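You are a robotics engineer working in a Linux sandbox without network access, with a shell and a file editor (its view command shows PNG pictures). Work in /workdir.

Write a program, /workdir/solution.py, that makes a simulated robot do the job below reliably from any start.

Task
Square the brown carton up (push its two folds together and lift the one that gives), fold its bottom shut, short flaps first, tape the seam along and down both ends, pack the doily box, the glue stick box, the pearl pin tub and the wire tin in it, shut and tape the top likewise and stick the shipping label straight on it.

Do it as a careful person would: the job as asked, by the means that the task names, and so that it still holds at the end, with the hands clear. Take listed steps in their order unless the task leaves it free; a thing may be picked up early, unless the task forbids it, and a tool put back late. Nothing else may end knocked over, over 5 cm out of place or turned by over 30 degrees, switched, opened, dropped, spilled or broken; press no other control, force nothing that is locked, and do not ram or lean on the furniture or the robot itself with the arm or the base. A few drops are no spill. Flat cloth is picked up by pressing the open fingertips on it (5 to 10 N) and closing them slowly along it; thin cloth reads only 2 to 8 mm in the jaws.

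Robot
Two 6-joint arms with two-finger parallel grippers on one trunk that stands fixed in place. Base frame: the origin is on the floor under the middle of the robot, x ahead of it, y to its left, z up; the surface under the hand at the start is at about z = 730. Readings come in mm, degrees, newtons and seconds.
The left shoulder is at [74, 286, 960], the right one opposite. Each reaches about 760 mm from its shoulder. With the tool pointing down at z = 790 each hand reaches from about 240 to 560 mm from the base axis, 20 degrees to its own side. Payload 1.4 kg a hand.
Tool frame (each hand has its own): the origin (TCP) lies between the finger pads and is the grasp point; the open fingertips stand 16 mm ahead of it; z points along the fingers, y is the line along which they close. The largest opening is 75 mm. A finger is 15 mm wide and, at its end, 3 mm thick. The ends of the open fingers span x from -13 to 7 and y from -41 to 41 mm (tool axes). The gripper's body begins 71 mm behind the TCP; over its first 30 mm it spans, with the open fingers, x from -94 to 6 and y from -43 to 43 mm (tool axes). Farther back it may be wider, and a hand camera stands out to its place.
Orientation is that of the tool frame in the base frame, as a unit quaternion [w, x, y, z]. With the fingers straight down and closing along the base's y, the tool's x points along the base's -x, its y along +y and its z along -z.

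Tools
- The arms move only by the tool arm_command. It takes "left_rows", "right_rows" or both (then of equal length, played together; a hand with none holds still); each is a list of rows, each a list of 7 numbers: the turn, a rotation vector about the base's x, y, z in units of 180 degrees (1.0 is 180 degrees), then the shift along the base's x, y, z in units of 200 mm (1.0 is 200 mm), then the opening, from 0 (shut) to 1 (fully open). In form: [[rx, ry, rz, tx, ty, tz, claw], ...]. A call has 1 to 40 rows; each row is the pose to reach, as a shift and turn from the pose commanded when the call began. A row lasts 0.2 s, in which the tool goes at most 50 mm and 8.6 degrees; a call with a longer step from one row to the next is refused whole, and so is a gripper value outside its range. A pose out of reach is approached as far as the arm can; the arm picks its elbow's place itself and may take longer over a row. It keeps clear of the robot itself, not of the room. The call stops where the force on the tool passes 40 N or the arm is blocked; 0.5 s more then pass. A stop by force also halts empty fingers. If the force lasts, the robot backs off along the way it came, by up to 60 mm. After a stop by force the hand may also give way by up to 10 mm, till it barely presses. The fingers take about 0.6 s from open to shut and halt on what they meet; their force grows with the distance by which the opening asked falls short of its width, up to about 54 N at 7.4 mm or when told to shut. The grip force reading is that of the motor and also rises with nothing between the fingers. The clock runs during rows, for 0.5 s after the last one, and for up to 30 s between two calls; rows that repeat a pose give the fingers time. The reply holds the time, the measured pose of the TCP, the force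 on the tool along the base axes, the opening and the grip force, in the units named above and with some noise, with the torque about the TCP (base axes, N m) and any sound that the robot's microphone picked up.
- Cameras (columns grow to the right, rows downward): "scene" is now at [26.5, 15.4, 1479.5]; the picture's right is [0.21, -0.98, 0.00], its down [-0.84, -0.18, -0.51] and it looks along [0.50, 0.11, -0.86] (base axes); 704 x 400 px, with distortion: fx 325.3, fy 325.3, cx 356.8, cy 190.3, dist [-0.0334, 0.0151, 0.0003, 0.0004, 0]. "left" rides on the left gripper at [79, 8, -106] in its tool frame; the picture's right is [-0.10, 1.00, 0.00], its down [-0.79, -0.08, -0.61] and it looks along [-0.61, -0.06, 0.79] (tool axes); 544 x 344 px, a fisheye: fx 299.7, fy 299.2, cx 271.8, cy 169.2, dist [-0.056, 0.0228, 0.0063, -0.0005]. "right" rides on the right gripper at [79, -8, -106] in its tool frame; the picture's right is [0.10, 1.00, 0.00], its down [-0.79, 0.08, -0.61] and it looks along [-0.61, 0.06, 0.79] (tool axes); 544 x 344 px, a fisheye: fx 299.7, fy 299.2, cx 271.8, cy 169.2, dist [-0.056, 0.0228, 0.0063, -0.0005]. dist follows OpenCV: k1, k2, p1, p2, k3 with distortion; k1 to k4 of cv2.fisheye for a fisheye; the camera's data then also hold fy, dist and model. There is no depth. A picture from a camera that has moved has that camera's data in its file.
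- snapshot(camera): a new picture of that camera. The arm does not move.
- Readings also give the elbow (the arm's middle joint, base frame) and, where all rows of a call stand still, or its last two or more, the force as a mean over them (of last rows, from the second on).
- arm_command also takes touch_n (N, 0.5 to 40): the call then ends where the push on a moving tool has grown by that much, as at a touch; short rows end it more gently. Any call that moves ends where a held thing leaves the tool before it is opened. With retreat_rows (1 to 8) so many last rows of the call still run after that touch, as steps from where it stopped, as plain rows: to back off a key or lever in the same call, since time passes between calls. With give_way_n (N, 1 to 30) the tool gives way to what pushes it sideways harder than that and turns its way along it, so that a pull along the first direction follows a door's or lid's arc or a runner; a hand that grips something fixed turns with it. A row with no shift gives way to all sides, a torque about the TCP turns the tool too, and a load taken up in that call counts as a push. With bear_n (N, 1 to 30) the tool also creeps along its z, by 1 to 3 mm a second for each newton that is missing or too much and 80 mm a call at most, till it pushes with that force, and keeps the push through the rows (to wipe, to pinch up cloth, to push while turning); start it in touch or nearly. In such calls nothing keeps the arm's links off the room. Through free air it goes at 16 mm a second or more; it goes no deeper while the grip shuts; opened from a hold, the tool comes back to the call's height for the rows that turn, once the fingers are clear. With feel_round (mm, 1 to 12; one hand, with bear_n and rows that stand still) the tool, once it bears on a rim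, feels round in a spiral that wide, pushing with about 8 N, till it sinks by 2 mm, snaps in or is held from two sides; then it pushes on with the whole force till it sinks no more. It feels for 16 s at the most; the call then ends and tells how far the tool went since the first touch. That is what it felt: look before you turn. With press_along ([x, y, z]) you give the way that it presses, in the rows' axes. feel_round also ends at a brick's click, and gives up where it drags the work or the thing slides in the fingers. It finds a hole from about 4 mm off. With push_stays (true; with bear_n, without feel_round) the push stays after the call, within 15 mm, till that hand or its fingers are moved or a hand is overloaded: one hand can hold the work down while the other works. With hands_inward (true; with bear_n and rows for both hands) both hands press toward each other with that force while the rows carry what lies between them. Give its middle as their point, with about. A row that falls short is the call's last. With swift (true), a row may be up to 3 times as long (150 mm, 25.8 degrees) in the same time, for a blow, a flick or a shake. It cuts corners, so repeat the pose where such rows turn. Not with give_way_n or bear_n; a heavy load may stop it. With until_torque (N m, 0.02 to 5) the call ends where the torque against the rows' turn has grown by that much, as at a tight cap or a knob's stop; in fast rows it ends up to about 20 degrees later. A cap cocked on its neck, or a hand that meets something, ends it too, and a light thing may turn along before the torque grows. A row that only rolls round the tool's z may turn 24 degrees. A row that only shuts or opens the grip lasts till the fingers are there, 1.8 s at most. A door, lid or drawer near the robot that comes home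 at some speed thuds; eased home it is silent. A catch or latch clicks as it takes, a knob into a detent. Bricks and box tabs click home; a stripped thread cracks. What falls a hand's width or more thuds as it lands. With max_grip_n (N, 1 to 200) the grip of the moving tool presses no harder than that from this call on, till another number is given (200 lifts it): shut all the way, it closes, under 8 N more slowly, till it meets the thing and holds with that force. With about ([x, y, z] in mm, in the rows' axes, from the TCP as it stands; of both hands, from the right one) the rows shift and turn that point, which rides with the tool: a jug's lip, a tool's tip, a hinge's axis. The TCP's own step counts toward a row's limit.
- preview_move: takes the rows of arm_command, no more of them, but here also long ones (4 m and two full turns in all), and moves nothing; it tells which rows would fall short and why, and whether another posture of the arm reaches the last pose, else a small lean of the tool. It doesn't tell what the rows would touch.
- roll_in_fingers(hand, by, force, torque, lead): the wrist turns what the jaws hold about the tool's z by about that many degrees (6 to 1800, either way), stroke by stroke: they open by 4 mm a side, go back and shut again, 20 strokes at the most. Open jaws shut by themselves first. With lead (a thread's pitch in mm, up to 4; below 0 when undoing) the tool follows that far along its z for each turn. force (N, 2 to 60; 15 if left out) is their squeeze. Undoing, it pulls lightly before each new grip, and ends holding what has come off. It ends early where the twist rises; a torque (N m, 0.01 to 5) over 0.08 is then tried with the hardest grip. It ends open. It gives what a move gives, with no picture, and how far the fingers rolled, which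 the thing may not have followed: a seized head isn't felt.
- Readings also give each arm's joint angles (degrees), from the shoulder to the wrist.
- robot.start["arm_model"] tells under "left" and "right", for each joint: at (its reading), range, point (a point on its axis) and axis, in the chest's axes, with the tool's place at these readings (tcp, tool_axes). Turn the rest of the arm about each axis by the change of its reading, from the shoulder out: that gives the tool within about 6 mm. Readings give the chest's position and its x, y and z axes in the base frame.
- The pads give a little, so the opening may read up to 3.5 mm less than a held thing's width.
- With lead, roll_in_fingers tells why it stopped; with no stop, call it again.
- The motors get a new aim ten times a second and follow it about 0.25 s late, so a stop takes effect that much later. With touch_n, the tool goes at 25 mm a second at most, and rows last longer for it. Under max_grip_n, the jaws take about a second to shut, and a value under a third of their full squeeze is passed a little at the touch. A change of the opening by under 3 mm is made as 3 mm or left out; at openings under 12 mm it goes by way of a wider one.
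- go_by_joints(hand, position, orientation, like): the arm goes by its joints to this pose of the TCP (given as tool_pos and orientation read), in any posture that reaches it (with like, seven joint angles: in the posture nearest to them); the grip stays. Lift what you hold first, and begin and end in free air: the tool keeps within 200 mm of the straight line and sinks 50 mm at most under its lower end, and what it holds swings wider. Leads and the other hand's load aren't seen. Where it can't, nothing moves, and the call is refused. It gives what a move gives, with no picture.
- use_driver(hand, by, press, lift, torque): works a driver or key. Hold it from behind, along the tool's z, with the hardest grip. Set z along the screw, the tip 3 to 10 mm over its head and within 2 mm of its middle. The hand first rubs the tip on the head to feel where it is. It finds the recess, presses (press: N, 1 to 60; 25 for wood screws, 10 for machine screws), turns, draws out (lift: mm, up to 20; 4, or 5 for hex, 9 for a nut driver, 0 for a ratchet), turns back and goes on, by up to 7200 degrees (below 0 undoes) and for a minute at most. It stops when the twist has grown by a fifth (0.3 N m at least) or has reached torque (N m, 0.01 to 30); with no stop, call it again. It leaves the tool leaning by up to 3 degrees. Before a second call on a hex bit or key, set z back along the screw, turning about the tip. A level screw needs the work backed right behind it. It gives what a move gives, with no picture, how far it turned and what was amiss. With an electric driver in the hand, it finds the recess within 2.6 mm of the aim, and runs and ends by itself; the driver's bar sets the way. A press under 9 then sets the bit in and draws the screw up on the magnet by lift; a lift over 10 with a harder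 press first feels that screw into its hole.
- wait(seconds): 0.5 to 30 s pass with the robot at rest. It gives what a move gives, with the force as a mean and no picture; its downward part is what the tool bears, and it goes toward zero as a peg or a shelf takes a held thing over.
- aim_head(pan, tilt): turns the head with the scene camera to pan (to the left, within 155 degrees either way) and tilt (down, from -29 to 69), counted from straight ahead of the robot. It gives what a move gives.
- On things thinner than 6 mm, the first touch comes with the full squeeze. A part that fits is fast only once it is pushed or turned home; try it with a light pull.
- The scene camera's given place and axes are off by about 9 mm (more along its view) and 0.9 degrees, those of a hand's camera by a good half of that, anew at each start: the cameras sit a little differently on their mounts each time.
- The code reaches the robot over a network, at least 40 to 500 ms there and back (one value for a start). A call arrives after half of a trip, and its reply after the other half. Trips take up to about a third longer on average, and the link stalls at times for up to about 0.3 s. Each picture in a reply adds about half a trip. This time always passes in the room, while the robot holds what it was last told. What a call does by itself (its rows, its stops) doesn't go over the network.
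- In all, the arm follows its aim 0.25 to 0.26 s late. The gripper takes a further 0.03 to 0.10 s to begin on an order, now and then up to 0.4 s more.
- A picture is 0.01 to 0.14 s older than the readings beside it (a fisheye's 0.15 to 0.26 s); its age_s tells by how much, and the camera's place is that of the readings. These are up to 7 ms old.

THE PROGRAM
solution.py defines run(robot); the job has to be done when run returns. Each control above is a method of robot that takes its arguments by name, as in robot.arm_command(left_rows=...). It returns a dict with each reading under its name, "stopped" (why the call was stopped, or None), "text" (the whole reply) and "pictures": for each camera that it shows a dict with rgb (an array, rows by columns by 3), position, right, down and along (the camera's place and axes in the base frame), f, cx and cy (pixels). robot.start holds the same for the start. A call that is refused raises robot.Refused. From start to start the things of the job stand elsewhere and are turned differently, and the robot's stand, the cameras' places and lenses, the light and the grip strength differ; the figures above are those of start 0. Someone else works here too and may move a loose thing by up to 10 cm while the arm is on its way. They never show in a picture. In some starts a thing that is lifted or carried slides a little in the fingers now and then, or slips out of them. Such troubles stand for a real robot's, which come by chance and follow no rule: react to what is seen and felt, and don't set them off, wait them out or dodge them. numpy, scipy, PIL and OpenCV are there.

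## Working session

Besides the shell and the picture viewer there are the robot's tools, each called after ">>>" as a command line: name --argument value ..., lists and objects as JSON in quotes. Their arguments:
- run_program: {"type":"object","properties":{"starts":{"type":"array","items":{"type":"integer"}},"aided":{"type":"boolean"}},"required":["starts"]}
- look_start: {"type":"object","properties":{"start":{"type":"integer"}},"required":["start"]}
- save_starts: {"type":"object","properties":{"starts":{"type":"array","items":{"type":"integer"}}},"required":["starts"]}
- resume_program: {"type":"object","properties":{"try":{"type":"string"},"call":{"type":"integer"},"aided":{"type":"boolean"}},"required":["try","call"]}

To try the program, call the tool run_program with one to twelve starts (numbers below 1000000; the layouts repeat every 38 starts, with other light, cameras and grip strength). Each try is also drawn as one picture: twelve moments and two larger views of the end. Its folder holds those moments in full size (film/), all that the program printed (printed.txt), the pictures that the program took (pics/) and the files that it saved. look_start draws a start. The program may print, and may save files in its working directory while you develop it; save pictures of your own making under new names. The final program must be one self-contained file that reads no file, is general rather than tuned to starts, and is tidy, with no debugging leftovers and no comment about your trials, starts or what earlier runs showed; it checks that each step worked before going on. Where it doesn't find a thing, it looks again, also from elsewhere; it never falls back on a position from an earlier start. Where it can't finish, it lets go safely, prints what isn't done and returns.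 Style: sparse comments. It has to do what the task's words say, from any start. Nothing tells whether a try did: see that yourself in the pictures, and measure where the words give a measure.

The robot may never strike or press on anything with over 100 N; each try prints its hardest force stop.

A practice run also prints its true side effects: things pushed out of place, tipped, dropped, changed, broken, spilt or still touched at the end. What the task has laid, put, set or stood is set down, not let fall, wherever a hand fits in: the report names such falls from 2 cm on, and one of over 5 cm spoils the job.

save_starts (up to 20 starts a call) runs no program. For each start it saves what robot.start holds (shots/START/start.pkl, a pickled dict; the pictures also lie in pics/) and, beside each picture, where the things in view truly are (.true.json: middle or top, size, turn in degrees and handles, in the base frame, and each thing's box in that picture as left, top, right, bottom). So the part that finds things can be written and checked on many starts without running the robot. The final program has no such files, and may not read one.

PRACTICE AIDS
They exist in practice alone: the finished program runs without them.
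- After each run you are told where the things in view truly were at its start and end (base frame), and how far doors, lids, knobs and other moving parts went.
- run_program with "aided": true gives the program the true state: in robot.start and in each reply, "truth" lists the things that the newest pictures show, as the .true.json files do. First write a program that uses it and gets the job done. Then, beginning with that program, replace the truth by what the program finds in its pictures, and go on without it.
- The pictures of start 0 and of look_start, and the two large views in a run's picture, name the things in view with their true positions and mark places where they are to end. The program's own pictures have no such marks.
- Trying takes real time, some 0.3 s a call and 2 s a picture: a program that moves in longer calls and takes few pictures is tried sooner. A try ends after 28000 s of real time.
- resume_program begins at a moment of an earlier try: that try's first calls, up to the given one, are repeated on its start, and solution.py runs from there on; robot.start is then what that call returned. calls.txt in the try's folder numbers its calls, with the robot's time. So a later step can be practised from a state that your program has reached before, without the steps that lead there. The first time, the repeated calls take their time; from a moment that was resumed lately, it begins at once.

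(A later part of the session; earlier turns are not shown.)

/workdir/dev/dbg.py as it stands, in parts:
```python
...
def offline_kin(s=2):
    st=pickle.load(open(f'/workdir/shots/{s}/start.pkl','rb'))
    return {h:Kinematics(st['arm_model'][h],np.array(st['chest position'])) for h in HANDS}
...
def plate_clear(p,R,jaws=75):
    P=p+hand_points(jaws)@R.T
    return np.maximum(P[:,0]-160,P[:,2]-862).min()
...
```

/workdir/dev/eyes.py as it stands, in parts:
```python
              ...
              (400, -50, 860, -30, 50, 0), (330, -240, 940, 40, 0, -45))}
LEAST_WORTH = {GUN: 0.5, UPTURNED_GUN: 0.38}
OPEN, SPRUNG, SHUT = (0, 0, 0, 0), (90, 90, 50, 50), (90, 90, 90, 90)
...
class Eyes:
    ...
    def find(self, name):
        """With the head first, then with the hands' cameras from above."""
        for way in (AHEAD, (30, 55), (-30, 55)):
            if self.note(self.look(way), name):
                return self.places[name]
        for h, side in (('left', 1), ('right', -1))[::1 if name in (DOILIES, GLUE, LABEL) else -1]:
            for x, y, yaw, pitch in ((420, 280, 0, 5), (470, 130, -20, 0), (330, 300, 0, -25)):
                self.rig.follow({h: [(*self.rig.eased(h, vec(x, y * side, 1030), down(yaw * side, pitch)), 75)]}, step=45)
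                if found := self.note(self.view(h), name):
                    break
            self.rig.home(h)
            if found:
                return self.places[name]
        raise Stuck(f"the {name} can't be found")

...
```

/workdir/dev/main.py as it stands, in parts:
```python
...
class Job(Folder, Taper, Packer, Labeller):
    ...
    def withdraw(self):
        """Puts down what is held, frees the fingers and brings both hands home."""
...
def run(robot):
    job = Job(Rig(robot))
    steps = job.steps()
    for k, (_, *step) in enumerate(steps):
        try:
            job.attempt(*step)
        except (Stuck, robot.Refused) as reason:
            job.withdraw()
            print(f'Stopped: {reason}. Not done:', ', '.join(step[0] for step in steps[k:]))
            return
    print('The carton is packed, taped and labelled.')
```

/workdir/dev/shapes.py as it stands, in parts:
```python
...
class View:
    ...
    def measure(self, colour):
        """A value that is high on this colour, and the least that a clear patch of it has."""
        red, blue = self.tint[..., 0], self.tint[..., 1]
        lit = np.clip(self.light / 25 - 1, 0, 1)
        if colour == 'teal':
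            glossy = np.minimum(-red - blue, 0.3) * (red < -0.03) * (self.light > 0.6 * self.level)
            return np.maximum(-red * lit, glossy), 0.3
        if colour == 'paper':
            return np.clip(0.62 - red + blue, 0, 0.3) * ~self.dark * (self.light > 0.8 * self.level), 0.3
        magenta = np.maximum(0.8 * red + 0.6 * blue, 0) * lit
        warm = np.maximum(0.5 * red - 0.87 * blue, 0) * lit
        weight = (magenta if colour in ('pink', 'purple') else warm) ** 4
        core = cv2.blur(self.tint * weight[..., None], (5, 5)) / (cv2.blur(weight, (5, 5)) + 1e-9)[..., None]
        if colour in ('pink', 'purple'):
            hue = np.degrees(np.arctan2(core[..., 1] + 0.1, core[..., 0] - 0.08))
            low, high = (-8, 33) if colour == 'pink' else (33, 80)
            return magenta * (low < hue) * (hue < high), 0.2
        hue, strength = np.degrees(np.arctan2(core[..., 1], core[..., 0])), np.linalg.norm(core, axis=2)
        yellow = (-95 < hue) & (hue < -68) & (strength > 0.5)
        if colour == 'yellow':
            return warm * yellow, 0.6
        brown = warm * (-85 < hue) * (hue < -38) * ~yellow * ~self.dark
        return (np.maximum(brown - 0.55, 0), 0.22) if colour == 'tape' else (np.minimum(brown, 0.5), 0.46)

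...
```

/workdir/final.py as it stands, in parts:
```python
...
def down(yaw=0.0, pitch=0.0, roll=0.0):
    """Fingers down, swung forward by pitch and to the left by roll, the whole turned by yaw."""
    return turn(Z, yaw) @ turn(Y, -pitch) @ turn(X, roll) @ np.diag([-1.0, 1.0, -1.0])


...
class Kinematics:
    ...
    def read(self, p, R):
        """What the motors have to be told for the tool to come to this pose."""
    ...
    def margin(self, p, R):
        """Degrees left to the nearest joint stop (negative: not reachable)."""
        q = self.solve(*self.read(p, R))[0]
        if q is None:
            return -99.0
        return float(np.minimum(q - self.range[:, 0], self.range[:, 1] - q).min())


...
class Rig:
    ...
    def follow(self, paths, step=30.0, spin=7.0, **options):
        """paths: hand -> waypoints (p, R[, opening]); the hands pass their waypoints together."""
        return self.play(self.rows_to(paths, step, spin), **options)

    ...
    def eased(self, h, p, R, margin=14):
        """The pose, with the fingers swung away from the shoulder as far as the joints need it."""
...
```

```bash
cd /workdir/dev; python3 - <<'E'
import re
def sub(f,a,b):
    s=open(f).read(); assert s.count(a)==1,(f,a,s.count(a)); open(f,'w').write(s.replace(a,b))
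sub('eyes.py',"LEAST_WORTH = {GUN: 0.5, UPTURNED_GUN: 0.38}","LEAST_WORTH = {GUN: 0.5, UPTURNED_GUN: 0.38, DOILIES: 0.42, GLUE: 0.42, TUB: 0.52, TIN: 0.55}")
sub('eyes.py',"((420, 280, 0, 5), (470, 130, -20, 0), (330, 300, 0, -25)):\n                self.rig.follow({h: [(*self.rig.eased(h, vec(x, y * side, 1030), down(yaw * side, pitch)), 75)]}, step=45)",
 "((230, 330, 0, -12), (260, 60, -10, -8), (400, 200, 0, 0)):\n                self.rig.follow({h: [(*self.rig.eased(h, vec(x, y * side, 985), down(yaw * side, pitch), 4), 75)]}, step=45)")
sub('shapes.py',"return magenta * (low < hue) * (hue < high), 0.2","return magenta * (low < hue) * (hue < high) * ~(self.dark & (colour == 'pink')), 0.2")
sub('main.py',"""        except (Stuck, robot.Refused) as reason:
            job.withdraw()
""","""        except Exception as reason:
            with suppress(Exception):
                job.withdraw()
""")
E
python3 -c "
from lights import *
K=offline_kin(2)
for x,y,yaw,p in ((230, 330, 0, -12), (260, 60, -10, -8), (400, 200, 0, 0)):
    print(K['left'].margin(vec(x,y,985),down(yaw,p)),K['right'].margin(vec(x,-y,985),down(-yaw,p)),plate_clear(vec(x,y,985),down(yaw,p)))
"; cat job.py
```

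```text
2.6638681702037275 2.6524141348098738 105.68634486171709
1.8741715299804014 1.854558228668452 106.04232609245435
4.0758132231296145 4.064708339626691 226.0
from eyes import *

SIDE = {'left': -1, 'right': 1}
SQUARING = vec(380, -20, TABLE), -88.0
# Where the carton stands for its bottom, halfway through its turn, for packing and for its top.
BENCH, HALFWAY, PACKING, FINISH = (vec(x, y, TABLE) for x, y in ((405, -56), (436, -30), (355, 0), (436, -52)))
YAW = -45.0
DRAG_JAWS = 24


def fold_poses(c, yaw, gap):
    """Fingertips at the flat carton's two folds."""
    u = heading(yaw)
    return {'left': (c - u * (LENGTH / 2 + 11 + gap), down(yaw + 90, 0, -35)),
            'right': (c + u * (LENGTH / 2 + WIDTH + 11 + gap), down(yaw + 90, 0, 30))}


def clamp_poses(middle, yaw, swing, gap):
    """Fingertips on the end walls: the hands' poses and the tips' places."""
    u = heading(yaw)
    T = turn(u, swing)
    R = {'left': T @ turn(u, -50) @ down(yaw + 90, 0, -30), 'right': T @ down(yaw, -8)}
    tip = {h: middle + u * SIDE[h] * (LENGTH / 2 + BOARD + gap) for h in HANDS}
    return {h: (tip[h] - R[h] @ corner, R[h], tip[h]) for h, corner in (('left', vec(0, -3, 16)), ('right', vec(7, 0, 16)))}


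def under(poses, height):
    """Prisms under those parts of the hands that come lower than this."""
    balls = hand_balls(10)
    return np.array([(x, y, 0, 2 * r, 2 * r, r, 99) for p, R, *_ in poses
                     for (x, y, z), r in zip(p + balls[:, :3] @ R.T, balls[:, 3]) if z - r < TABLE + height + 8]).reshape(-1, 7)


def squaring_zone(c, yaw, height):
    return np.vstack([prisms(FLAT, c, yaw), under([(p + Z * 16, R) for p, R in fold_poses(c, yaw, 24).values()], height)])


def turning_zone():
    v = heading(YAW + 90)
    return np.vstack([prisms(FOOT, c, YAW) for c in (BENCH, HALFWAY + v * 5, HALFWAY - v * 40, PACKING, FINISH)])


class Hands:
    def __init__(self, rig, eyes):
        self.rig, self.eyes, self.home = rig, eyes, rig.home

    def press(self, h, p, R, force, at=None):
        return self.rig.kin[h].pressing(p, R, force, at)

    def touch_down(self, h, depth=45):
        """Lowers a hand until it touches; returns the TCP's place there."""
        p, R = self.rig.aim[h]
        self.rig.feel(h, [(p - Z * depth, R)], 6, 30, 4)
        return self.rig.pose(h)[0]

    def bear(self, h, force):
        """Raises or lowers a hand that rests on something till it presses about so hard; returns by how much."""
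        total = 0.0
        for _ in range(6):
            self.rig.wait(0.5)
            step = float(np.clip((self.rig.force(h)[2] - force) / 3.5, -3, 4))
            if abs(step) < 0.8:
                break
            self.rig.shift(h, Z * step)
            total += step
        return total

    def arrive(self, goals, above=55):
        self.rig.follow({h: [(*self.rig.eased(h, p + Z * above, R), jaws), (p + Z * 25, R), (p, R)]
                         for h, (p, R, jaws) in goals.items()})


class Dragger(Hands):
    def fits(self, h, poses, jaws, blocks):
        """How well a hand can take these poses among these prisms; not at all if below 0."""
        margin = min(self.rig.kin[h].margin(*pose) for pose in poses) - 4
        if margin < 0:
            return margin
        room = min(clearance(*pose, jaws, blocks) for pose in poses) - 3
        return room if room < 0 else min(margin, 14) + 2 * min(room, 12)

    def drag_plan(self, name, top, good, blocks):
        """The shortest way to draw a thing, with fingertips on this point of it, to a place for which good(c, yaw) holds."""
        eyes = self.eyes
        c, yaw = eyes.places[name]
        body = footprint(prisms(eyes.lies[name], c, yaw), 30)
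        tight = min(gaps(body, blocks).min(), 10) - 3
        inside = room_in(eyes.extent)

        def fit(h, R, way):
            return self.fits(h, [(top + by - R[:, 2] * 16, R) for by in way], DRAG_JAWS, blocks)

        postures = [(abs(pitch) + 2 * abs(roll) + abs(way) / 4 + np.linalg.norm(top - self.rig.kin[h].base) / 10, h,
                     down(bearing(top - self.rig.kin[h].base) + way, pitch, roll))
                    for h, way, pitch, roll in product(HANDS, range(-90, 91, 30), (-20, 0, 20, 35, 50, 60), (-25, 0, 25))]
        postures = [(h, R) for _, h, R in sorted(postures, key=lambda k: k[0]) if fit(h, R, (0 * Z, Z * 30)) >= 0]
        for far, way in product(range(60, 341, 40), range(0, 360, 20)):
            path = np.outer(np.linspace(0, far, far // 30 + 1), heading(way))
            if (inside[cells(top + path[-1])] > 45 and gaps(body + path[:, None], blocks).min() > tight
                    and good(c + path[-1], yaw) and good(c + path[-1] * (1 - 25 / far), yaw)):
                for h, R in postures:
                    if fit(h, R, path[::-1]) >= 0:
                        return h, R, top, path[-1]
        return None

    def drag(self, name, h, R, top, by):
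        rig = self.rig
        p = top - R[:, 2] * 16
        rig.follow({h: [(*rig.eased(h, p + Z * 200, R), 75), rig.eased(h, p + Z * 80, R, 4)]}, step=40, spin=8)
        c = self.eyes.places[name][0]
        p = p + self.eyes.confirm(h, name, 0.4)[0] - c
        rig.move(h, p + Z * 28, R, DRAG_JAWS)
        rig.shift(h, rig.lag(h) * [1, 1, 0])
        p = self.touch_down(h)
        rig.move(h, *self.press(h, p, R, -Z * 10))
        p[2] += self.bear(h, 10)
        pull = unit(by) * 5
        rig.follow({h: [self.press(h, p + by * t, R, pull * share - Z * 10) for t, share in ((0, 1), (0.5, 1), (1, 1), (1, 0))]}, step=10)
        rig.move(h, rig.pose(h)[0] + Z * 10, R)
        rig.rise(h, 90)


class Folder(Hands):
    snagged = half_shut = False

    def slide_flat(self, c, yaw, goal, goal_yaw):
        rig = self.rig
        R = {h: down((yaw + goal_yaw) / 4 + 45, 0, SIDE[h] * 20) for h in HANDS}
        along = {'left': -45, 'right': 185}
        u, v = axes(yaw)
        across = {h: float(np.clip((300 - (c + u * along[h])[0]) / v[0], 10, 90)) for h in HANDS}

        def spot(h, t):
            u, v = axes(yaw + (goal_yaw - yaw) * t)
            return c + (goal - c) * t + u * along[h] + v * across[h]

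        rig.follow({h: [(*rig.eased(h, spot(h, 0) + Z * 150, R[h]), 0), (spot(h, 0) + Z * 48, R[h])] for h in HANDS}, step=40)
        self.eyes.expect(lying, c, yaw, 2, 20)
        z = {h: self.touch_down(h)[2] - TABLE for h in HANDS}
        paths = {h: [] for h in HANDS}
        for t in [0, 0, *np.linspace(0, 1, 14), 1]:
            for h in HANDS:
                way = spot(h, 1) - spot(h, 0)
                drag = 2.5 * min(1, t * 4) * way / max(15, np.linalg.norm(way))
                paths[h].append(self.press(h, spot(h, t) + Z * z[h], R[h], drag - Z * 5))
        rig.follow(paths)
        rig.follow({h: [(rig.pose(h)[0] + Z * dz, R[h]) for dz in (0, 30)] for h in HANDS})

    def square_up(self, c, yaw):
        """Pushes the folds together, and the one that rises over till the carton stays square."""
        rig = self.rig
        u = heading(yaw)
        R = {h: pose[1] for h, pose in fold_poses(c, yaw, 0).items()}
        jaws = {'left': 0, 'right': 10}

        def beside(h, gap, up):
            return fold_poses(c, yaw, gap)[h][0] + Z * up

        rig.follow({h: [(*rig.eased(h, beside(h, 24, 110), R[h]), jaws[h]), (beside(h, 24, 38), R[h])] for h in HANDS}, step=40)
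        self.eyes.expect(lying, c, yaw, 2)
        z = {h: self.touch_down(h)[2] - TABLE for h in HANDS}
        way = ((26, 3, 0, 0), (24, 3, 0, 0), (4, 3, 0, 0), (0, 1, 2, 0), (0, 0, 4, 1.5), (0, 0, 7, 2.5), (0, 0, 9, 2.5))
        rig.follow({h: [self.press(h, beside(h, gap, z[h] + up), R[h], -u * SIDE[h] * push - Z * weight)
                        for gap, up, push, weight in way] for h in HANDS}, step=6)
        a, b = (rig.pose(h)[0] for h in HANDS)
        hinge = b - WIDTH * tilted(u, Z, 2)

        def arc(plan):
            push = [f * tilted(u, Z, 0.6 * (t - 2)) for t, f in plan]
            rig.follow({'left': [self.press('left', a, R['left'], u * np.dot(f, u) - Z * 2.5) for f in push],
                        'right': [self.press('right', hinge + WIDTH * tilted(u, Z, t), R['right'], -f)
                                  for (t, _), f in zip(plan, push)]})

        arc([(2, 13), (3, 16), (5, 17), (8, 17), (12, 17), (16, 16), (20, 15), (25, 14), (30, 12), (35, 11), (40, 10)])
        if np.dot(rig.pose('right')[0] - rig.pose('left')[0] - (b - a), u) > -15:
            raise Upset("the carton's fold didn't rise")
        arc([(t, np.interp(t, (40, 60, 90), (10, 7, 5))) for t in range(45, 91, 5)])
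        hinge += u * np.dot(rig.pose('left')[0] - a, u) + Z * self.bear('right', 6)
        a = rig.pose('left')[0]
        rig.follow({'left': [(a - u * back + Z * up, R['left']) for back, up in ((12, 8), (35, 80), (170, 200))]})
        rig.follow({'right': [self.press('right', hinge + WIDTH * tilted(u, Z, t), R['right'], -Z * 3) for t in range(94, 135, 4)]})
        rig.wait(1)
        rig.follow({'right': [(hinge + WIDTH * tilted(u, Z, t) + 4 * tilted(u, Z, t - 90), R['right']) for t in range(130, 79, -5)]})
        rig.shift('right', Z * 60 + u * 30)

    def stand_up(self, c, yaw, level, goal, check):
        """Lifts the lying carton by its near upper flap and stands it on its far end, with the upper hinges at this level."""
        rig = self.rig
        start = c + heading(yaw + 90) * (level - HEIGHT / 2)
        end = goal - heading(YAW + 90) * (WIDTH / 2 + BOARD)

        def hold(tilt, slack=0, lift=0, back=0):
            u, v = axes(np.interp(tilt, (30, 85), (yaw, YAW)))
            edge = start + (end - start) * np.interp(tilt, (28, 65), (0, 1)) + Z * lift
            T = turn(u, -tilt)
            p = edge + T @ (-v * (level + 41) + Z * (WIDTH + 1.5 * BOARD) - u * 15)
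            z = -T @ tilted(-v, Z, slack)
            R = frame(tilted(z, u, 24 if level == TALL else 44), np.cross(u, z))
            return p - R[:, 2] * back, R

        p, R = hold(0, 30, 0, 75)
        rig.follow({'left': [(p + Z * 60, R, 75), (p, R)]})
        check()
        rig.move('left', *hold(0, 30))
        rig.follow({'left': [(*hold(30 * k, 30 - 30 * k), 75 - 75 * k) for k in np.linspace(0, 1, 9)]}, max_grip_n=30)
        rig.grip('left', 0, 30)
        rig.follow({'left': [hold(t, 0, np.interp(t, (30, 35, 60, 90), (15, 25, 40, 50))) for t in range(30, 91, 5)]},
                   step=20, spin=5, carrying=True)
        self.touch_down('left', 70)
        rig.grip('left', 50)
        rig.shift('left', Z * 55 - heading(YAW) * 30)

    def fold(self, h, hinge, inward, posture, last, holder, long=False, twist=0.0):
        """Pushes a flap round its hinge with a fingertip; posture(tip, deg) gives the hand's pose for that."""
        rig = self.rig
        lag = 0.0
        held, was = rig.aim[holder], rig.pose(holder)[0]
        for stage in ((-15, -5, 3, 10, 16, 22, 28), (35, 45), (*range(55, last, 12), last)):
            paths = {h: [], holder: []}
            for deg in stage:
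                if long:
                    tip = inward * 49 * math.sin(math.radians(deg)) + Z * np.interp(deg, (25, 45, 60, 90), (48, 37, 27, 1))
                else:
                    tip = np.interp(deg, (0, 65, 120), (52, 51, 48)) * tilted(Z, inward, deg)
                strength = np.interp(deg, (-5, 25, 60), (0, 9, 8) if long else (0, 6, 5))
                force = strength * tilted(inward, -Z, min(deg + (0 if long else 15), 90))
                p, R, jaws = posture(hinge + tip - 2 * tilted(inward, -Z, deg), deg)
                paths[h].append((*self.press(h, p + inward * lag * np.interp(deg, (45, 90), (1, 0.3)), R, force), jaws))
                turned = turn(Z, np.interp(deg, (3, 22), (0, twist))) @ held[1]
                paths[holder].append(self.press(holder, held[0], turned, -force * [1, 1, 0], p))
            rig.follow(paths, step=12)
            lag += np.dot(p - rig.pose(h)[0] + rig.pose(holder)[0] - was, inward)
            trace('fold', h, long, deg, round(lag), rig.pose(holder)[0] - was, rig.force(h))
            if deg < last and lag > 27:
                self.snagged = True
                raise Upset("a flap doesn't give way")

    def crease_right(self, c, yaw, skew, level):
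        """Creases the right short flap against its wall, so that it stays down by itself, and takes hold of the near long one."""
        rig = self.rig
        u, v = axes(yaw)
        short = {h: c + Z * (level - BOARD) + u * SIDE[h] * (LENGTH + BOARD) / 2 for h in HANDS}
        R, across = down(yaw + 90, 25, 6), down(yaw, 15)

        def astride_end(inward, up, jaws):
            return short['right'] - u * inward + Z * up - R[:, 2] * 16 - R[:, 1] * jaws / 2, R, jaws

        first = {'right': astride_end(-28, 46, 70), 'left': (short['left'] + 45 * tilted(Z, -u, 6), down(yaw + skew, 20, -6), 70)}
        rig.follow({h: [(*rig.eased(h, p + Z * 70, turned), jaws)] for h, (p, turned, jaws) in first.items()}, step=40)
        self.eyes.expect(lambda *at: upright(*at, level, OPEN), c, yaw, skew)
        self.arrive({h: first[h] for h in HANDS if h == 'left' or not self.snagged})
        rig.grip('left', 0)
        if self.snagged:  # long flaps that lean inward bar the short one's way
            tips = [c + u * 70 + v * aside + Z * (level + up) for aside, up in ((0, 115), (0, 44), (88, 40), (-88, 40), (0, 44), (0, 115))]
            rig.follow({'right': [(*rig.eased('right', tip - R[:, 2] * 16, R, 6), 0) for tip in tips]}, step=20)
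            self.arrive({'right': first['right']}, 70)
        self.fold('right', short['right'], -u, lambda tip, deg: (tip - R[:, 2] * 16 + u * 38, R, 70), 110, 'left', twist=90 - skew)
        rig.follow({'right': [astride_end(36, -32, 50), astride_end(26, -38, 34), astride_end(16, -38, 18)]}, step=6, max_grip_n=200)
        rig.wait(1.5)
        rig.follow({'right': [astride_end(*k) for k in ((26, -38, 36), (38, -28, 56), (44, -8, 70), (44, 25, 70), (30, 95, 70))]}, step=14)
        self.arrive({'right': (c + Z * (level + 45) - v * (WIDTH + BOARD) / 2 + u * 62, across, 70)})
        rig.grip('right', 0)
        rig.grip('left', 40)
        rig.rise('left', 55)

    def shut(self, c, yaw, skew, level):
        """Folds the four upper flaps, whose long hinges are at this level, short flaps first."""
        rig = self.rig
        u, v = axes(yaw)
        short = c + Z * (level - BOARD) - u * (LENGTH + BOARD) / 2
        if not self.half_shut:
            self.crease_right(c, yaw, skew, level)

        # The left hand straddles the far long flap: one finger folds the short flap, the other will back the carton.
        def astride_side(tip, deg):
            R = down(yaw, np.interp(deg, (30, 80), (35, 12)))
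            return tip - R[:, 2] * 16 - R[:, 0] * np.interp(deg, (30, 80), (-8, 4)) + v * 50, R, 62

        self.arrive({'left': astride_side(short - u * 25 + Z * 48, 0)})
        self.fold('left', short, u, astride_side, 92, 'right')
        rig.grip('right', 40)
        rig.rise('right', 60)

        along = float(np.clip(np.dot(rig.pose('left')[0] - c, u), -65, -30))
        near, far = (c + Z * level + v * side * (WIDTH + BOARD) / 2 + u * along for side in (-1, 1))

        def corner(tip, deg):
            R = down(yaw, 0, 45)
            return tip - R[:, 2] * 16 - R[:, 1] * 37.5, R, 75

        rig.move('right', *corner(near - v * 45 + u * 80 + Z * 115, 0))
        self.arrive({'right': corner(near - v * 32 + Z * 48, 0)}, 30)
        self.fold('right', near, v, corner, 90, 'left', long=True)
        self.half_shut = True
        rig.move('right', *self.press('right', *rig.pose('right'), -Z * 12 + v))
        far = far + v * np.clip(np.dot(rig.pose('left')[0] - far, v) + 29, 0, 25)
        trace('far', np.dot(far - c, v) - (WIDTH + BOARD) / 2)

        def closed(tip, deg):
            R = down(yaw, 40)
            return tip - R[:, 2] * 16 - R[:, 0] * 4 - v * 2, R, 0

        p, held = rig.pose('left')
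        rig.follow({'left': [(p, held), (p + Z * 25, down(yaw, 20)), (p + Z * 55, down(yaw, 35)),
                             (far + Z * 105 + v * 10, down(yaw, 45), 62),
                             closed(far + v * 38 + Z * 90, 0), closed(far + v * 34 + Z * 48, 0)]}, step=20)
        self.fold('left', far, -v, closed, 90, 'right', long=True)
        rig.wait(2)
        self.half_shut = self.snagged = False
        rig.follow({'left': [closed(far - v * back + Z * up, 0) for back, up in ((40, 25), (20, 55), (-10, 120))],
                    'right': [corner(near + v * back + Z * up, 0) for back, up in ((40, 25), (20, 55), (-10, 120))]}, step=14)

    def carry(self, way, check):
        """Clamps the end walls between both hands and leads them along a way of (middle, yaw, swing)."""
        rig = self.rig

        def clamp(at, gap=0.0, push=0.0, up=0.0):
            poses = clamp_poses(at[0] + Z * up, *at[1:], gap)
            return {h: (*self.press(h, p, R, -heading(at[1]) * SIDE[h] * push, tip), 0) for h, (p, R, tip) in poses.items()}

        def go(*poses, **options):
            rig.follow({h: [p[h] for p in poses] for h in HANDS}, **options)

        def clear(at, up):
            return {h: (*rig.eased(h, *pose[:2]), pose[2]) for h, pose in clamp(at, 26, 0, up).items()}

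        first, last = way[0], way[-1]
        go(clear(first, 170), step=40)
        check()
        go(clear(first, 70), clamp(first, 18), step=35)
        go(clamp(first, 0, 2.5), clamp(first, 0, 9), step=6)
        go(*(clamp(at, 0, 9) for at in way), step=12, spin=5)
        go(clamp(last, 0, 4), clamp(last), clamp(last, 20), step=8)
        go(clear(last, 70), clear(last, 170), step=35)

    def slide(self, c, yaw, goal, height, check):
        """Pushes the carton over the table, clamped at this height."""
        def swing(at):
            return np.interp(at[0], (300, 400), (12, 35))

        way = [(c + (goal - c) * t + Z * height, yaw + (YAW - yaw) * t) for t in np.linspace(0, 1, 9)]
        self.carry([(at, way_yaw, swing(at)) for at, way_yaw in way], check)

    def tip(self, c, yaw, check):
        """A quarter turn away from the robot: most of it in the air, the rest over the carton's lower edge."""
        # The axis lies nearer than the centre of mass, so that the weight helps.
        nearer, before = 42, 105
        after, v = WIDTH / 2 + BOARD + nearer, heading(YAW + 90)
        reach, goal = math.hypot(before, after), HALFWAY - v * 20
        start, end = c - heading(yaw + 90) * nearer, goal - v * after * 0.4
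        way = [(start + (end - start) * t + Z * np.interp(t, (0, 0.1, 0.5), (before, before + 25, reach + 8)),
                yaw + (YAW - yaw) * t, 70 - 64 * t) for t in np.linspace(0, 1, 11)]
        way += [(goal - v * after * back + Z * up, YAW, 6)
                for back, up in ((0.33, 0.94 * reach), (0.16, 0.85 * reach), (0, after + 4), (0, after - 5))]
        self.carry(way, check)
```

```bash
cd /workdir/dev; cat tape.py; grep -nE "taped|!!" ../runs/118_start1058/log.txt
```

```text
from job import *

# In the gun's frame, whose origin is its middle at the handle's height.
ROLLER, ROLL, GUN_CENTRE = vec(140.5, -49.5, 0), vec(36.5, 10, 0), vec(20, -5, 0)
TAPING_GRIP = vec(-50, -17, 2), down(180, -20)
FLIPPING_GRIP, FLIPPED_GRIP = (vec(-105, 17, 1), down(0, 40)), (vec(-105, -17, 1), down(180, -25))
FLIPPING = vec(420, -430, 1040)
HANDLE, GUN_WEIGHT = 29.0, 4.3


def gun_grip(gun, grip):
    """The right hand's pose on the gun, which lies at this place."""
    T = turn(Z, gun[1])
    return gun[0] + Z * HANDLE + T @ grip[0], T @ grip[1]


def seam_share(view, c, yaw, level):
    """How much of the seam shows tape."""
    right, _, area = view.inside('tape', c + block(0, 0, 190, 20, level + 2, level + 2) @ turn(Z, yaw).T)
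    return right / area


def leg_share(view, c, yaw, level, side):
    """How much of the lane down an end wall has a stronger colour than the card beside it."""
    def warmth(*across):
        pts = [[(side * (LENGTH / 2 + BOARD), y, level - depth) for y in across] for depth in range(8, 34, 3)]
        px = view.cam.project(c + np.array(pts) @ turn(Z, yaw).T)
        return np.median(map_coordinates(view.cam.warmth, px.T[::-1], order=1), 0)

    return np.mean(warmth(*range(-12, 13, 3)) > 1.12 * np.median(warmth(*range(-60, -39, 3))))


class Taper(Dragger):
    hold = None  # the tool's pose in the gun's frame while the gun is in the hand

    def gun_fits(self, gun, grip, blocks, lie=GUN, heights=(0, 70)):
        p, R = gun_grip(gun, grip)
        return self.fits('right', [(p + Z * up, R) for up in heights], 55, np.vstack([blocks, prisms(lie, *gun)[1:]]))

    def gun_grips(self, gun, lie, blocks):
        """The grips by which the gun can be lifted from this place, the best first."""
        if footprint(prisms(lie, *gun))[:, 0].min() < 168:
            return []
        across = -17 if lie == GUN else 17
        grips = [(self.gun_fits(gun, (vec(x, across, 1), down(way, pitch)), blocks, lie), abs(x) / 2 + abs(pitch - usual) / 3,
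                  vec(x, across, 1), down(way, pitch))
                 for x, (way, usual), pitch in product((-60, -80, -100), ((0, 25), (180, -20)), (-20, -5, 10, 25, 40, 55))]
        return [g[2:] for g in sorted(grips, key=lambda g: g[1] - g[0]) if g[0] >= 0]

    def parking(self, near, grips):
        """A place near this one where the gun can be laid down with one of these grips and taken for taping; and that grip."""
        eyes = self.eyes
        fixed = eyes.blocks(GUN, CARTON, FLAT, *SIZE)
        avoid = np.vstack([turning_zone(), fixed])
        items = [footprint(prisms(name, *eyes.places[name])) for name in SIZE if name in eyes.places]
        inside = room_in(eyes.extent)
        spots = []
        for way, x, y in product((64, 72, 56), range(300, 661, 20), range(-600, -219, 20)):
            roll = vec(x, y, TABLE)
            park = roll - turn(Z, way) @ ROLL, way
            body = prisms(GUN, *park)
            if inside[cells(roll)] > 48 and gaps(footprint(body), avoid).min() > 14:
                spots.append((np.linalg.norm(roll - near[0] - turn(Z, near[1]) @ ROLL) + abs(way - 64) * 2
                              + 70 * sum(gaps(p, body).min() < 18 for p in items), park))
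        parks = [park for _, park in sorted(spots, key=lambda s: s[0])
                 if min(self.rig.kin['right'].margin(p + Z * up, R) for p, R in [gun_grip(park, TAPING_GRIP)] for up in (0, 80, 150)) > 7]
        lie = eyes.lies[GUN]
        if lie != GUN:
            parks = [park for park in parks
                     if self.gun_fits(park, FLIPPING_GRIP, fixed, lie) > 6 and self.gun_fits(park, FLIPPED_GRIP, fixed) > 6]
        for grip, park in product(grips, parks):
            if self.gun_fits(park, grip, fixed, lie, (0, 80, 150)) > 3:
                return park, grip
        raise Stuck('there is no room to turn the tape gun round')

    def take_gun(self, grip):
        rig, eyes = self.rig, self.eyes
        p, R = gun_grip(eyes.places[GUN], grip)
        high = 150 if gaps(np.linspace(rig.aim['right'][0], p + Z * 150, 9), eyes.blocks(GUN)).min() > 90 else 240
        rig.follow({'right': [(*rig.eased('right', p + Z * high, R, 6), 70), (p + Z * 55, R)]}, step=45, spin=8)
        c, yaw = gun = eyes.confirm('right', GUN)
        p, R = gun_grip(gun, grip)
        if not rig.feel('right', [(p + rig.lag('right') * [1, 1, 0], R, 55)], 15, 8):
            rig.settle('right', p, step=4, touch_n=15)
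        if rig.pose('right')[0][2] > p[2] + 8:
            raise Upset("the hand met something over the gun's handle")
        rig.grip('right', 0)
        if not 12 < rig.opening('right') < 30:
            raise Upset("the gun's handle isn't in the fingers")
        p, R = rig.pose('right')
        T = turn(Z, bearing(R[:, 1]) - bearing(grip[1][:, 1]))
        at = T.T @ (p - c - Z * HANDLE)
        self.hold_gun((vec(at[0], grip[0][1], at[2]), T.T @ R))
        rig.move('right', p + Z * 70, R, step=15, carrying=True)

    def hold_gun(self, grip):
        self.hold = grip
        self.rig.kin['right'].load = (GUN_WEIGHT, grip[1].T @ (GUN_CENTRE - grip[0])) if grip else (0.0, 0 * Z)

    def carry_gun(self, gun):
        """Brings the gun over a place, high enough for what stands on the way."""
        rig = self.rig
        start, goal = rig.aim['right'], gun_grip(gun, self.hold)
        body = (footprint(prisms(self.eyes.lies[GUN], Z * TABLE, 0), 40) - Z * (TABLE + HANDLE) - self.hold[0]) @ self.hold[1]
        for up in (70, 130, 190, 250):
            ends = [(p * [1, 1, 0] + Z * (goal[0][2] + up), R) for p, R in (start, goal)]
            way = [rig.kin['right'].between(*ends, t) for t in np.linspace(0, 1, 12)]
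            if min(gaps(p + body @ R.T, self.eyes.blocks(GUN)).min() for p, R in way) > 12:
                break
        rig.follow({'right': [rig.eased('right', *end, 3) for end in ends]}, carrying=True)

    def flip_gun(self, yaw):
        """Lets the upturned gun swing down between the loosened fingers, and brings it up on their other side."""
        rig = self.rig
        out = bearing(FLIPPING - rig.kin['right'].base)
        rig.follow({'right': [(rig.aim['right'][0] + Z * 70, down(yaw - 15, 35)), (FLIPPING, down(out, 25))]}, carrying=True)
        for force in (36, 24, 15, 9):
            rig.grip('right', 0, force)
            rig.wait(0.8)
        rig.move('right', FLIPPING, down(out, 73), spin=4)
        rig.wait(1)
        rig.grip('right', 0)
        if rig.opening('right') < 12:
            raise Upset('the gun has slipped out')
        self.hold_gun((self.hold[0] * [1, -1, 1], FLIPPED_GRIP[1]))
        self.eyes.lies[GUN] = GUN
        swing = ((0, 55, -10), (0.15, 40, -35), (0.3, 28, -60), (0.5, 15, -95), (0.7, 0, -130), (1, -25, -170))
        rig.follow({'right': [(FLIPPING + Z * up, down(out + (yaw - 180 - out) * t, pitch)) for t, pitch, up in swing]},
                   spin=5, carrying=True)

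    def lay_gun(self, gun):
        rig = self.rig
        p, R = gun_grip(gun, self.hold)
        rig.follow({'right': [(p + Z * 70, R), (p + Z * 46, R), (p + Z * 22, R)]}, step=22, carrying=True)
        rig.feel('right', [(p + rig.lag('right') * [1, 1, 0], R)], 15, 8)
        self.hold_gun(None)
        self.eyes.places[GUN] = gun
        rig.move('right', *rig.pose('right'))
        rig.grip('right', 55)
        rig.rise('right', 90, step=20)

    def tape(self, c, yaw, level, flaps):
        """Runs the gun up the right wall, along the seam and down the left wall, while the left hand holds the carton."""
        rig = self.rig
        u, v = axes(yaw)
        top = c + Z * (level + BOARD / 2)
        end = LENGTH / 2 + BOARD + 13
        low, offset = -55 if level == TALL else -45, 0.0

        def gun(along, up, tilt, force=0 * Z):
            x = -tilted(Z, -u, tilt)
            G = np.column_stack([x, cross(-v, x), -v])
            at = top + u * (along + np.interp(along, (-end, end), (0.4, 1)) * offset) + Z * up
            return self.press('right', at + G @ (self.hold[0] - ROLLER), G @ self.hold[1], force, at)

        def roller():
            p, R = rig.pose('right')
            return turn(Z, -yaw) @ (p + R @ self.hold[1].T @ (ROLLER - self.hold[0]) - top)

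        def across(up, force=0 * Z, slant=0, aside=0):
            R, tip = turn(u, -slant) @ down(yaw, 42), top - u * 65 + v * aside + Z * up
            return *self.press('left', tip - R[:, 2] * 16 - R[:, 0] * 7, R, force, tip), 56 + slant

        def beside(up, force=0 * Z):
            R, tip = down(yaw, 44, -35), top - u * 55 + v * 58 + Z * up
            return *self.press('left', tip - R[:, 2] * 16, R, force, tip), 0

        def draw(holder, *way):
            rig.follow({'right': [gun(*w) for w in way],
                        'left': [holder(rest, -Z * 14 - 0.8 * u * np.dot(w[3], u)) for w in way]}, step=7, carrying=True)

        rig.shift('right', Z * 70, carrying=True)
        rig.follow({'left': [across(130)]}, step=40)
        self.eyes.expect(lambda *at: upright(*at, level, flaps), c, yaw, 90)
        # The far finger sweeps in from the side, so that it catches its flap however far that has sprung back.
        rig.follow({'left': [across(up, slant=15, aside=aside) for up, aside in ((90, 22), (58, 22), (58, 0))]}, step=20)
        rig.follow({'left': [across(up, -Z * f, slant) for up, f, slant in ((35, 2, 6), (15, 10, 0), (9, 14, 0))]}, step=8)
        rest, rig.heard = 9 + self.bear('left', 20), ''
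        rig.follow({'right': [gun(end + 70, 60, -5), gun(end + 35, low, -10)]}, carrying=True)
        draw(across, (end + 12, low, -10, 0 * Z), (end, low, -10, -u * 6))
        offset = np.clip(roller()[0] + 5 - end, -14, 8)  # the wall tells where the roller truly is
        trace('wall', roller(), rig.force('right') @ u)
        draw(across, (end, -15, -10, -u * 6), (end, -5, -8, -u * 2), (end - 2, 8, -3, 0 * Z), (end - 10, 18, 3, 0 * Z))
        for inward in (30, 46):
            draw(across, (end - inward + 8, 18, 6, 0 * Z), (end - inward, 18, 8, 0 * Z), (end - inward - 2, 13, 10, -Z * 6))
            trace('top', roller(), rig.force('right'))
            if roller()[2] > 3:
                break
        draw(across, (15, 13, 10, -Z * 6))
        if 'rip' not in rig.heard:
            raise Upset("the tape doesn't unwind")
        p, R = across(50)[:2]
        rig.follow({'left': [across(0), across(25), (p - u * 30 + v * 30, R), beside(45)]}, step=14)
        rig.follow({'left': [beside(12), beside(7, -Z * 14)]}, step=8)
        rest = 7 + self.bear('left', 16)
        draw(beside, (-50, 13, 22, -Z * 6), (-85, 13, 32, -Z * 6))
        low += (sunk := np.clip(roller()[2] - 11, -8, 8))
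        draw(beside, (-96, 13, 36, -Z * 5), (-106, 13, 41, -Z * 4), (-end - 3, 12, 46, 0 * Z), (-end - 12, -2, 51, 0 * Z),
             (-end - 8, sunk - 21, 55, 0 * Z))
        draw(beside, (-end, sunk - 21, 55, u * 5))
        draw(beside, (-end, low, 55, u * 5))
        trace('left wall', roller(), rig.force('right') @ u, sunk)
        # Tilting the gun back brings its blade onto the tape.
        for tilt in (48, 42, 36, 30):
            draw(beside, (-end, low, tilt, u * 4))
        draw(beside, (-end - 25, low, 30, 0 * Z))
        rig.follow({'left': [beside(0), beside(40), rig.eased('left', beside(70)[0] + v * 70 - u * 20, beside(70)[1])]})
        self.home('left')
        rig.follow({'right': [gun(-end - 25, 40, 20), gun(0, 70, 10), gun(200, 70, 0)]}, carrying=True)

    def taped(self, c, yaw, level):
        """The shares of the seam and of the lanes down the left and the right wall that show tape."""
        shares = [seam_share(self.eyes.look(), c, yaw, level)]
        for h, along, across, way in (('left', -188, 0, 0), ('right', 170, -40, 140)):
            p = c + turn(Z, yaw) @ vec(along, across, level + 35)
            self.rig.follow({h: [(*self.rig.eased(h, p + Z * up, down(yaw + way, 15)), 75) for up in (60, 0)]}, step=45, spin=8)
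            shares.append(leg_share(self.eyes.view(h), c, yaw, level, SIDE[h]))
            self.home(h)
        return shares
285:  #271 taped:216<tape_seam:193  L [283.6  60.6 926.4] F[-0.7  0.2  1. ] o75.0   
286:  #272 view:36<taped:217 {'seconds': 0.5} L [283.6  60.6 926. ] F[ 0.3 -0.1  0.2] o75.0 R [ 270.4 -435.   996.1] F[-0.3  0.1  0.4] o54.8   
287:  #274 taped:218<tape_seam:193  L [277.9 403.8 998.6] F[ 0.  -0.5 -1.3] o75.0   
288:  #276 taped:216<tape_seam:193  R [ 535.9 -199.5  924.7] F[-4.8 -0.9 -0.9] o74.8   
289:  #277 view:36<taped:217 {'seconds': 0.5} L [278.2 404.3 998.7] F[ 0.  -0.1  0. ] o75.0 R [ 535.9 -199.5  924.8] F[-2.5 -0.8 -1.2] o74.8   
290:  #279 taped:218<tape_seam:193  R [ 269.3 -436.   995.1] F[ 1.5 -0.5  0.9] o74.8   
291:@280 taped [0.28, 1.0, 1.0] 0.2s
292:!! #280 Upset the tape doesn't run along the whole seam and down both ends tape_seam:194<attempt:15
386:  #363 taped:216<tape_seam:193  L [293.1  54.4 925.9] F[-1.4  1.9  0.4] o75.0   
387:  #364 view:36<taped:217 {'seconds': 0.5} L [293.   54.8 925.5] F[-0.2  1.1 -0.5] o75.0 R [ 270.  -435.2  996.3] F[ 1.4 -0.8 -0.3] o54.8   
388:  #366 taped:218<tape_seam:193  L [278.9 406.  999.1] F[-1.4 -1.5 -1.1] o75.0   
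389:  #368 taped:216<tape_seam:193  R [ 542.3 -208.7  925.5] F[-5.7 -0.6 -0.6] o73.8   
390:  #369 view:36<taped:217 {'seconds': 0.5} L [278.8 405.2 999.2] F[-0.1  0.6  0.2] o75.0 R [ 542.5 -208.8  925. ] F[-1.7 -0.5 -1.1] o73.8   
391:  #371 taped:218<tape_seam:193  R [ 271.1 -435.5  995.3] F[0.1 0.8 0.1] o73.8   
392:@372 taped [1.0, 1.0, 1.0] 0.3s
598:!! #564 Upset stopped in row 25 (right hand): the held thing left the tool; the commanded pose is now the measured one tape:179<tape_seam:190
713:  #667 taped:216<tape_seam:193  L [304.   82.1 857.4] F[ 0.1 -0.1  1.1] o75.0   
714:  #668 view:36<taped:217 {'seconds': 0.5} L [303.7  83.  856.6] F[-0.8 -0.6  0.2] o75.0 R [ 270.6 -435.2  995.5] F[ 1.5 -0.6  0.8] o54.8   
715:  #670 taped:218<tape_seam:193  L [277.3 404.4 997.8] F[-1.6 -0.5 -0.5] o75.0   
716:  #672 taped:216<tape_seam:193  R [ 524.2 -207.5  857.5] F[-4.8 -1.6 -0.5] o74.8   
717:  #673 view:36<taped:217 {'seconds': 0.5} L [279.3 404.9 998.6] F[-0.2  0.1  0.5] o75.0 R [ 524.2 -207.5  857.8] F[-2.3  0.1 -0.4] o74.8   
718:  #675 taped:218<tape_seam:193  R [ 270.  -435.9  995.8] F[0.5 0.8 0.2] o74.8   
719:@676 taped [1.0, 1.0, 1.0] 0.2s
```

```bash
cd /workdir/dev; python3 -c "
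import pickle;V=pickle.load(open('/workdir/runs/118_start1058/views.pkl','rb'));print([(n,r['name']) for n,r in V.items() if 260<n<380])"; sed -n 235,284p ../runs/118_start1058/log.txt | cut -c1-190
```

```text
[(269, 'scene'), (270, 'scene'), (273, 'left'), (278, 'right'), (284, 'scene'), (285, 'scene'), (286, 'scene'), (287, 'scene'), (289, 'scene'), (291, 'scene'), (294, 'right'), (299, 'right'), (312, 'scene'), (313, 'scene'), (316, 'right'), (322, 'scene'), (361, 'scene'), (362, 'scene'), (365, 'left'), (370, 'right'), (373, 'scene'), (375, 'scene')]
  #228 tape:172<tape_seam:190  R [ 467.1 -403.6  902. ] F[ 0.4 -0.4 -4.8] o21.8   
  #229 tape:173<tape_seam:190  L [ 374.9   -7.4 1034.5] F[-2.4  1.6 -2.4] o56.0   
@230 expect [ 0.  -0.2 -0.4] c[368, -110, 846] y-44 t90 bbf=50 fbf=53 lbf=89 lw=87 rbf=89
  #231 tape:176<tape_seam:190  L [378.3  -5.7 962.2] F[ 0.4 -0.4  0.5] o71.0   
  #232 tape:177<tape_seam:190  L [368.4  -1.4 901.1] F[-2.5  0.6 14.7] o56.2   
  #233 bear:60<tape:178 {'seconds': 0.5} L [368.5  -1.4 901.1] F[-1.2  2.  15.2] o56.2 R [ 467.4 -403.8  902.2] F[ 0.4 -1.  -3.7] o21.8   
  #234 bear:64<tape:178  L [369.2  -0.8 900.7] F[-2.9  2.7 19. ] o56.2   
  #235 bear:60<tape:178 {'seconds': 0.5} L [369.2  -0.7 900.7] F[-2.6  2.6 18.8] o56.2 R [ 467.4 -403.8  902.3] F[-0.2  0.  -4.6] o21.8   
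  #236 tape:179<tape_seam:190  R [ 584.  -207.1 1019. ] F[-4.2  0.1 -4.9] o21.8   
  #237 draw:169<tape:180  L [370.6  -2.1 901.9] F[-6.8  6.4 17.8] o56.2 R [ 556.1 -180.5 1017.8] F[ 5.1 -5.2 -5. ] o21.8   
  ~ wall [105.4  -1.8 -52.1] 7.275002084281342
  #238 HEARD rip draw:169<tape:183
  #238 draw:169<tape:183  L [369.6  -0.4 900.4] F[-3.8  4.3 18.9] o56.2 R [ 516.4 -144.4 1102.2] F[ 0.4  0.1 -3.7] o21.8   
  #239 HEARD rip draw:169<tape:185
  #239 draw:169<tape:185  L [369.7  -0.4 900.4] F[-1.2  2.6 16.6] o56.2 R [ 485.6 -113.9 1099.6] F[ 0.2 -1.   7.1] o21.8   
  ~ top [79.7  5.4 17.1] [ 0.2 -1.   7.1]
  #240 draw:169<tape:189  L [369.7  -0.4 900.4] F[-3.5  2.6 17.8] o56.2 R [ 440.1  -71.4 1099.4] F[-0.7 -0.4  2.1] o21.8   
  #241 tape:193<tape_seam:190  L [424.5  35.1 945.6] F[-3.4  0.5 -1.2] o0.0   
  #242 tape:194<tape_seam:190  L [421.2  38.7 900.3] F[-0.8  3.3 20.1] o0.0   
  #243 bear:60<tape:195 {'seconds': 0.5} L [421.1  38.5 900.4] F[-1.1  3.9 21. ] o0.0 R [ 439.6  -71.2 1099.4] F[-0.4 -1.2  4. ] o21.8   
  #244 bear:64<tape:195  L [421.1  38.5 900.6] F[-2.4  2.9 19. ] o0.0   
  #245 bear:60<tape:195 {'seconds': 0.5} L [421.1  38.5 900.6] F[-2.   2.9 18.9] o0.0 R [ 439.6  -71.2 1099.4] F[ 1.  -0.8  4. ] o21.8   
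  #246 bear:64<tape:195  L [421.3  38.6 901.1] F[-1.7  1.9 17.3] o0.0   
  #247 bear:60<tape:195 {'seconds': 0.5} L [421.3  38.6 901.1] F[-0.9  2.7 17.6] o0.0 R [ 439.6  -71.2 1099.5] F[ 0.8 -1.8  4. ] o21.8   
  #248 HEARD snap, rip draw:169<tape:196
  #248 draw:169<tape:196  L [421.2  38.5 901.1] F[-1.4  1.9 17.6] o0.0 R [ 312.9   40.8 1084. ] F[ 0.2 -1.1  3.4] o21.8   
  #249 HEARD rip, rip draw:169<tape:198
  #249 draw:169<tape:198  L [421.2  38.4 901.2] F[-1.6  2.  17.9] o0.0 R [ 234.3  113.  1013.3] F[ 0.4  0.8 -3.2] o21.8   
  #250 HEARD rip draw:169<tape:200
  #250 draw:169<tape:200  L [420.   38.1 900. ] F[ 2.2 -2.3 17.9] o0.0 R [ 242.1  105.  1014.3] F[-3.6  1.5 -5.1] o21.8   
  #251 HEARD rip draw:169<tape:201
  #251 draw:169<tape:201  L [420.   38.  900.1] F[ 2.3 -0.7 17.7] o0.0 R [241.8 105.7 981.2] F[-6.   4.6 -2. ] o21.8   
  ~ left wall [-116.9   -1.2  -45.3] -7.528038345744409 6.235068451770303
  #252 draw:169<tape:205  L [420.4  37.6 900.2] F[ 0.4 -0.1 18.6] o0.0 R [254.9  93.9 995.9] F[-5.1  6.7 -5.4] o21.8   
  #253 draw:169<tape:205  L [420.4  37.6 900.2] F[ 0.6  0.7 17.4] o0.0 R [ 267.1   82.9 1007. ] F[-3.7  4.4 -3.9] o21.8   
  #254 HEARD snap draw:169<tape:205
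  #254 draw:169<tape:205  L [420.3  37.7 900. ] F[ 1.2 -0.3 17.8] o0.0 R [ 279.5   71.7 1018.1] F[-5.6  5.7 -3.6] o21.8   
  #255 draw:169<tape:205  L [420.3  37.7 900. ] F[ 1.3  0.5 17.9] o0.0 R [ 293.6   60.9 1027.4] F[-5.7  5.6 -0.4] o21.8   
  #256 draw:169<tape:206  L [421.5  36.5 900.9] F[-0.3  2.  19.2] o0.0 R [ 274.2   75.6 1022.7] F[-0.8 -2.2 -3.7] o21.8   
  #257 tape:207<tape_seam:190  L [456.5  98.6 971.6] F[-2.  -0.6 -0.9] o0.0   
  #258 tape:208<tape_seam:190  L [280.3 404.  999.1] F[3.1 1.  1.3] o0.0   
  #260 tape:209<tape_seam:190  R [ 589.2 -213.2 1151.6] F[-5.5  0.4 -8. ] o21.8   
  #261 park_gun:182<tape_seam:191  R [ 468.1 -403.   963.3] F[-3.8  2.2 -5.7] o21.8   
  #262 lay_gun:134<park_gun:183  R [ 469.8 -403.2  784.6] F[-0.5  0.4 -2.7] o21.8   
  #263 lay_gun:135<park_gun:183 {'touch_n': 15} R [ 469.7 -403.4  762.7] F[ 0.  -0.2 -3.8] o21.8   
  #264 lay_gun:138<park_gun:183  R [ 470.2 -403.8  761.6] F[-0.6 -0.5 -1.3] o21.8   
  #265 lay_gun:139<park_gun:183 {'max_grip_n': 200} R [ 470.  -403.6  761.4] F[ 1.1 -0.5 -0.4] o54.8   
  #266 lay_gun:140<park_gun:183  R [ 468.7 -403.1  851.4] F[ 0.8  0.7 -1.5] o54.8   
  #267 tape_seam:192<attempt:15  R [ 271.1 -434.8  996.4] F[-0.8  0.4 -0.9] o54.8   
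@269 carton [430.6 -62.4] -38.3 skew 85.1 [90. 90. 90. 90.] agree 0.79 err [4.9 0.1] 0.7 -2.2 | c[378, -116, 846] y-39 t90 bbf=90 fbf=90 lbf=90 lw=87 rbf=90 0.1s
```

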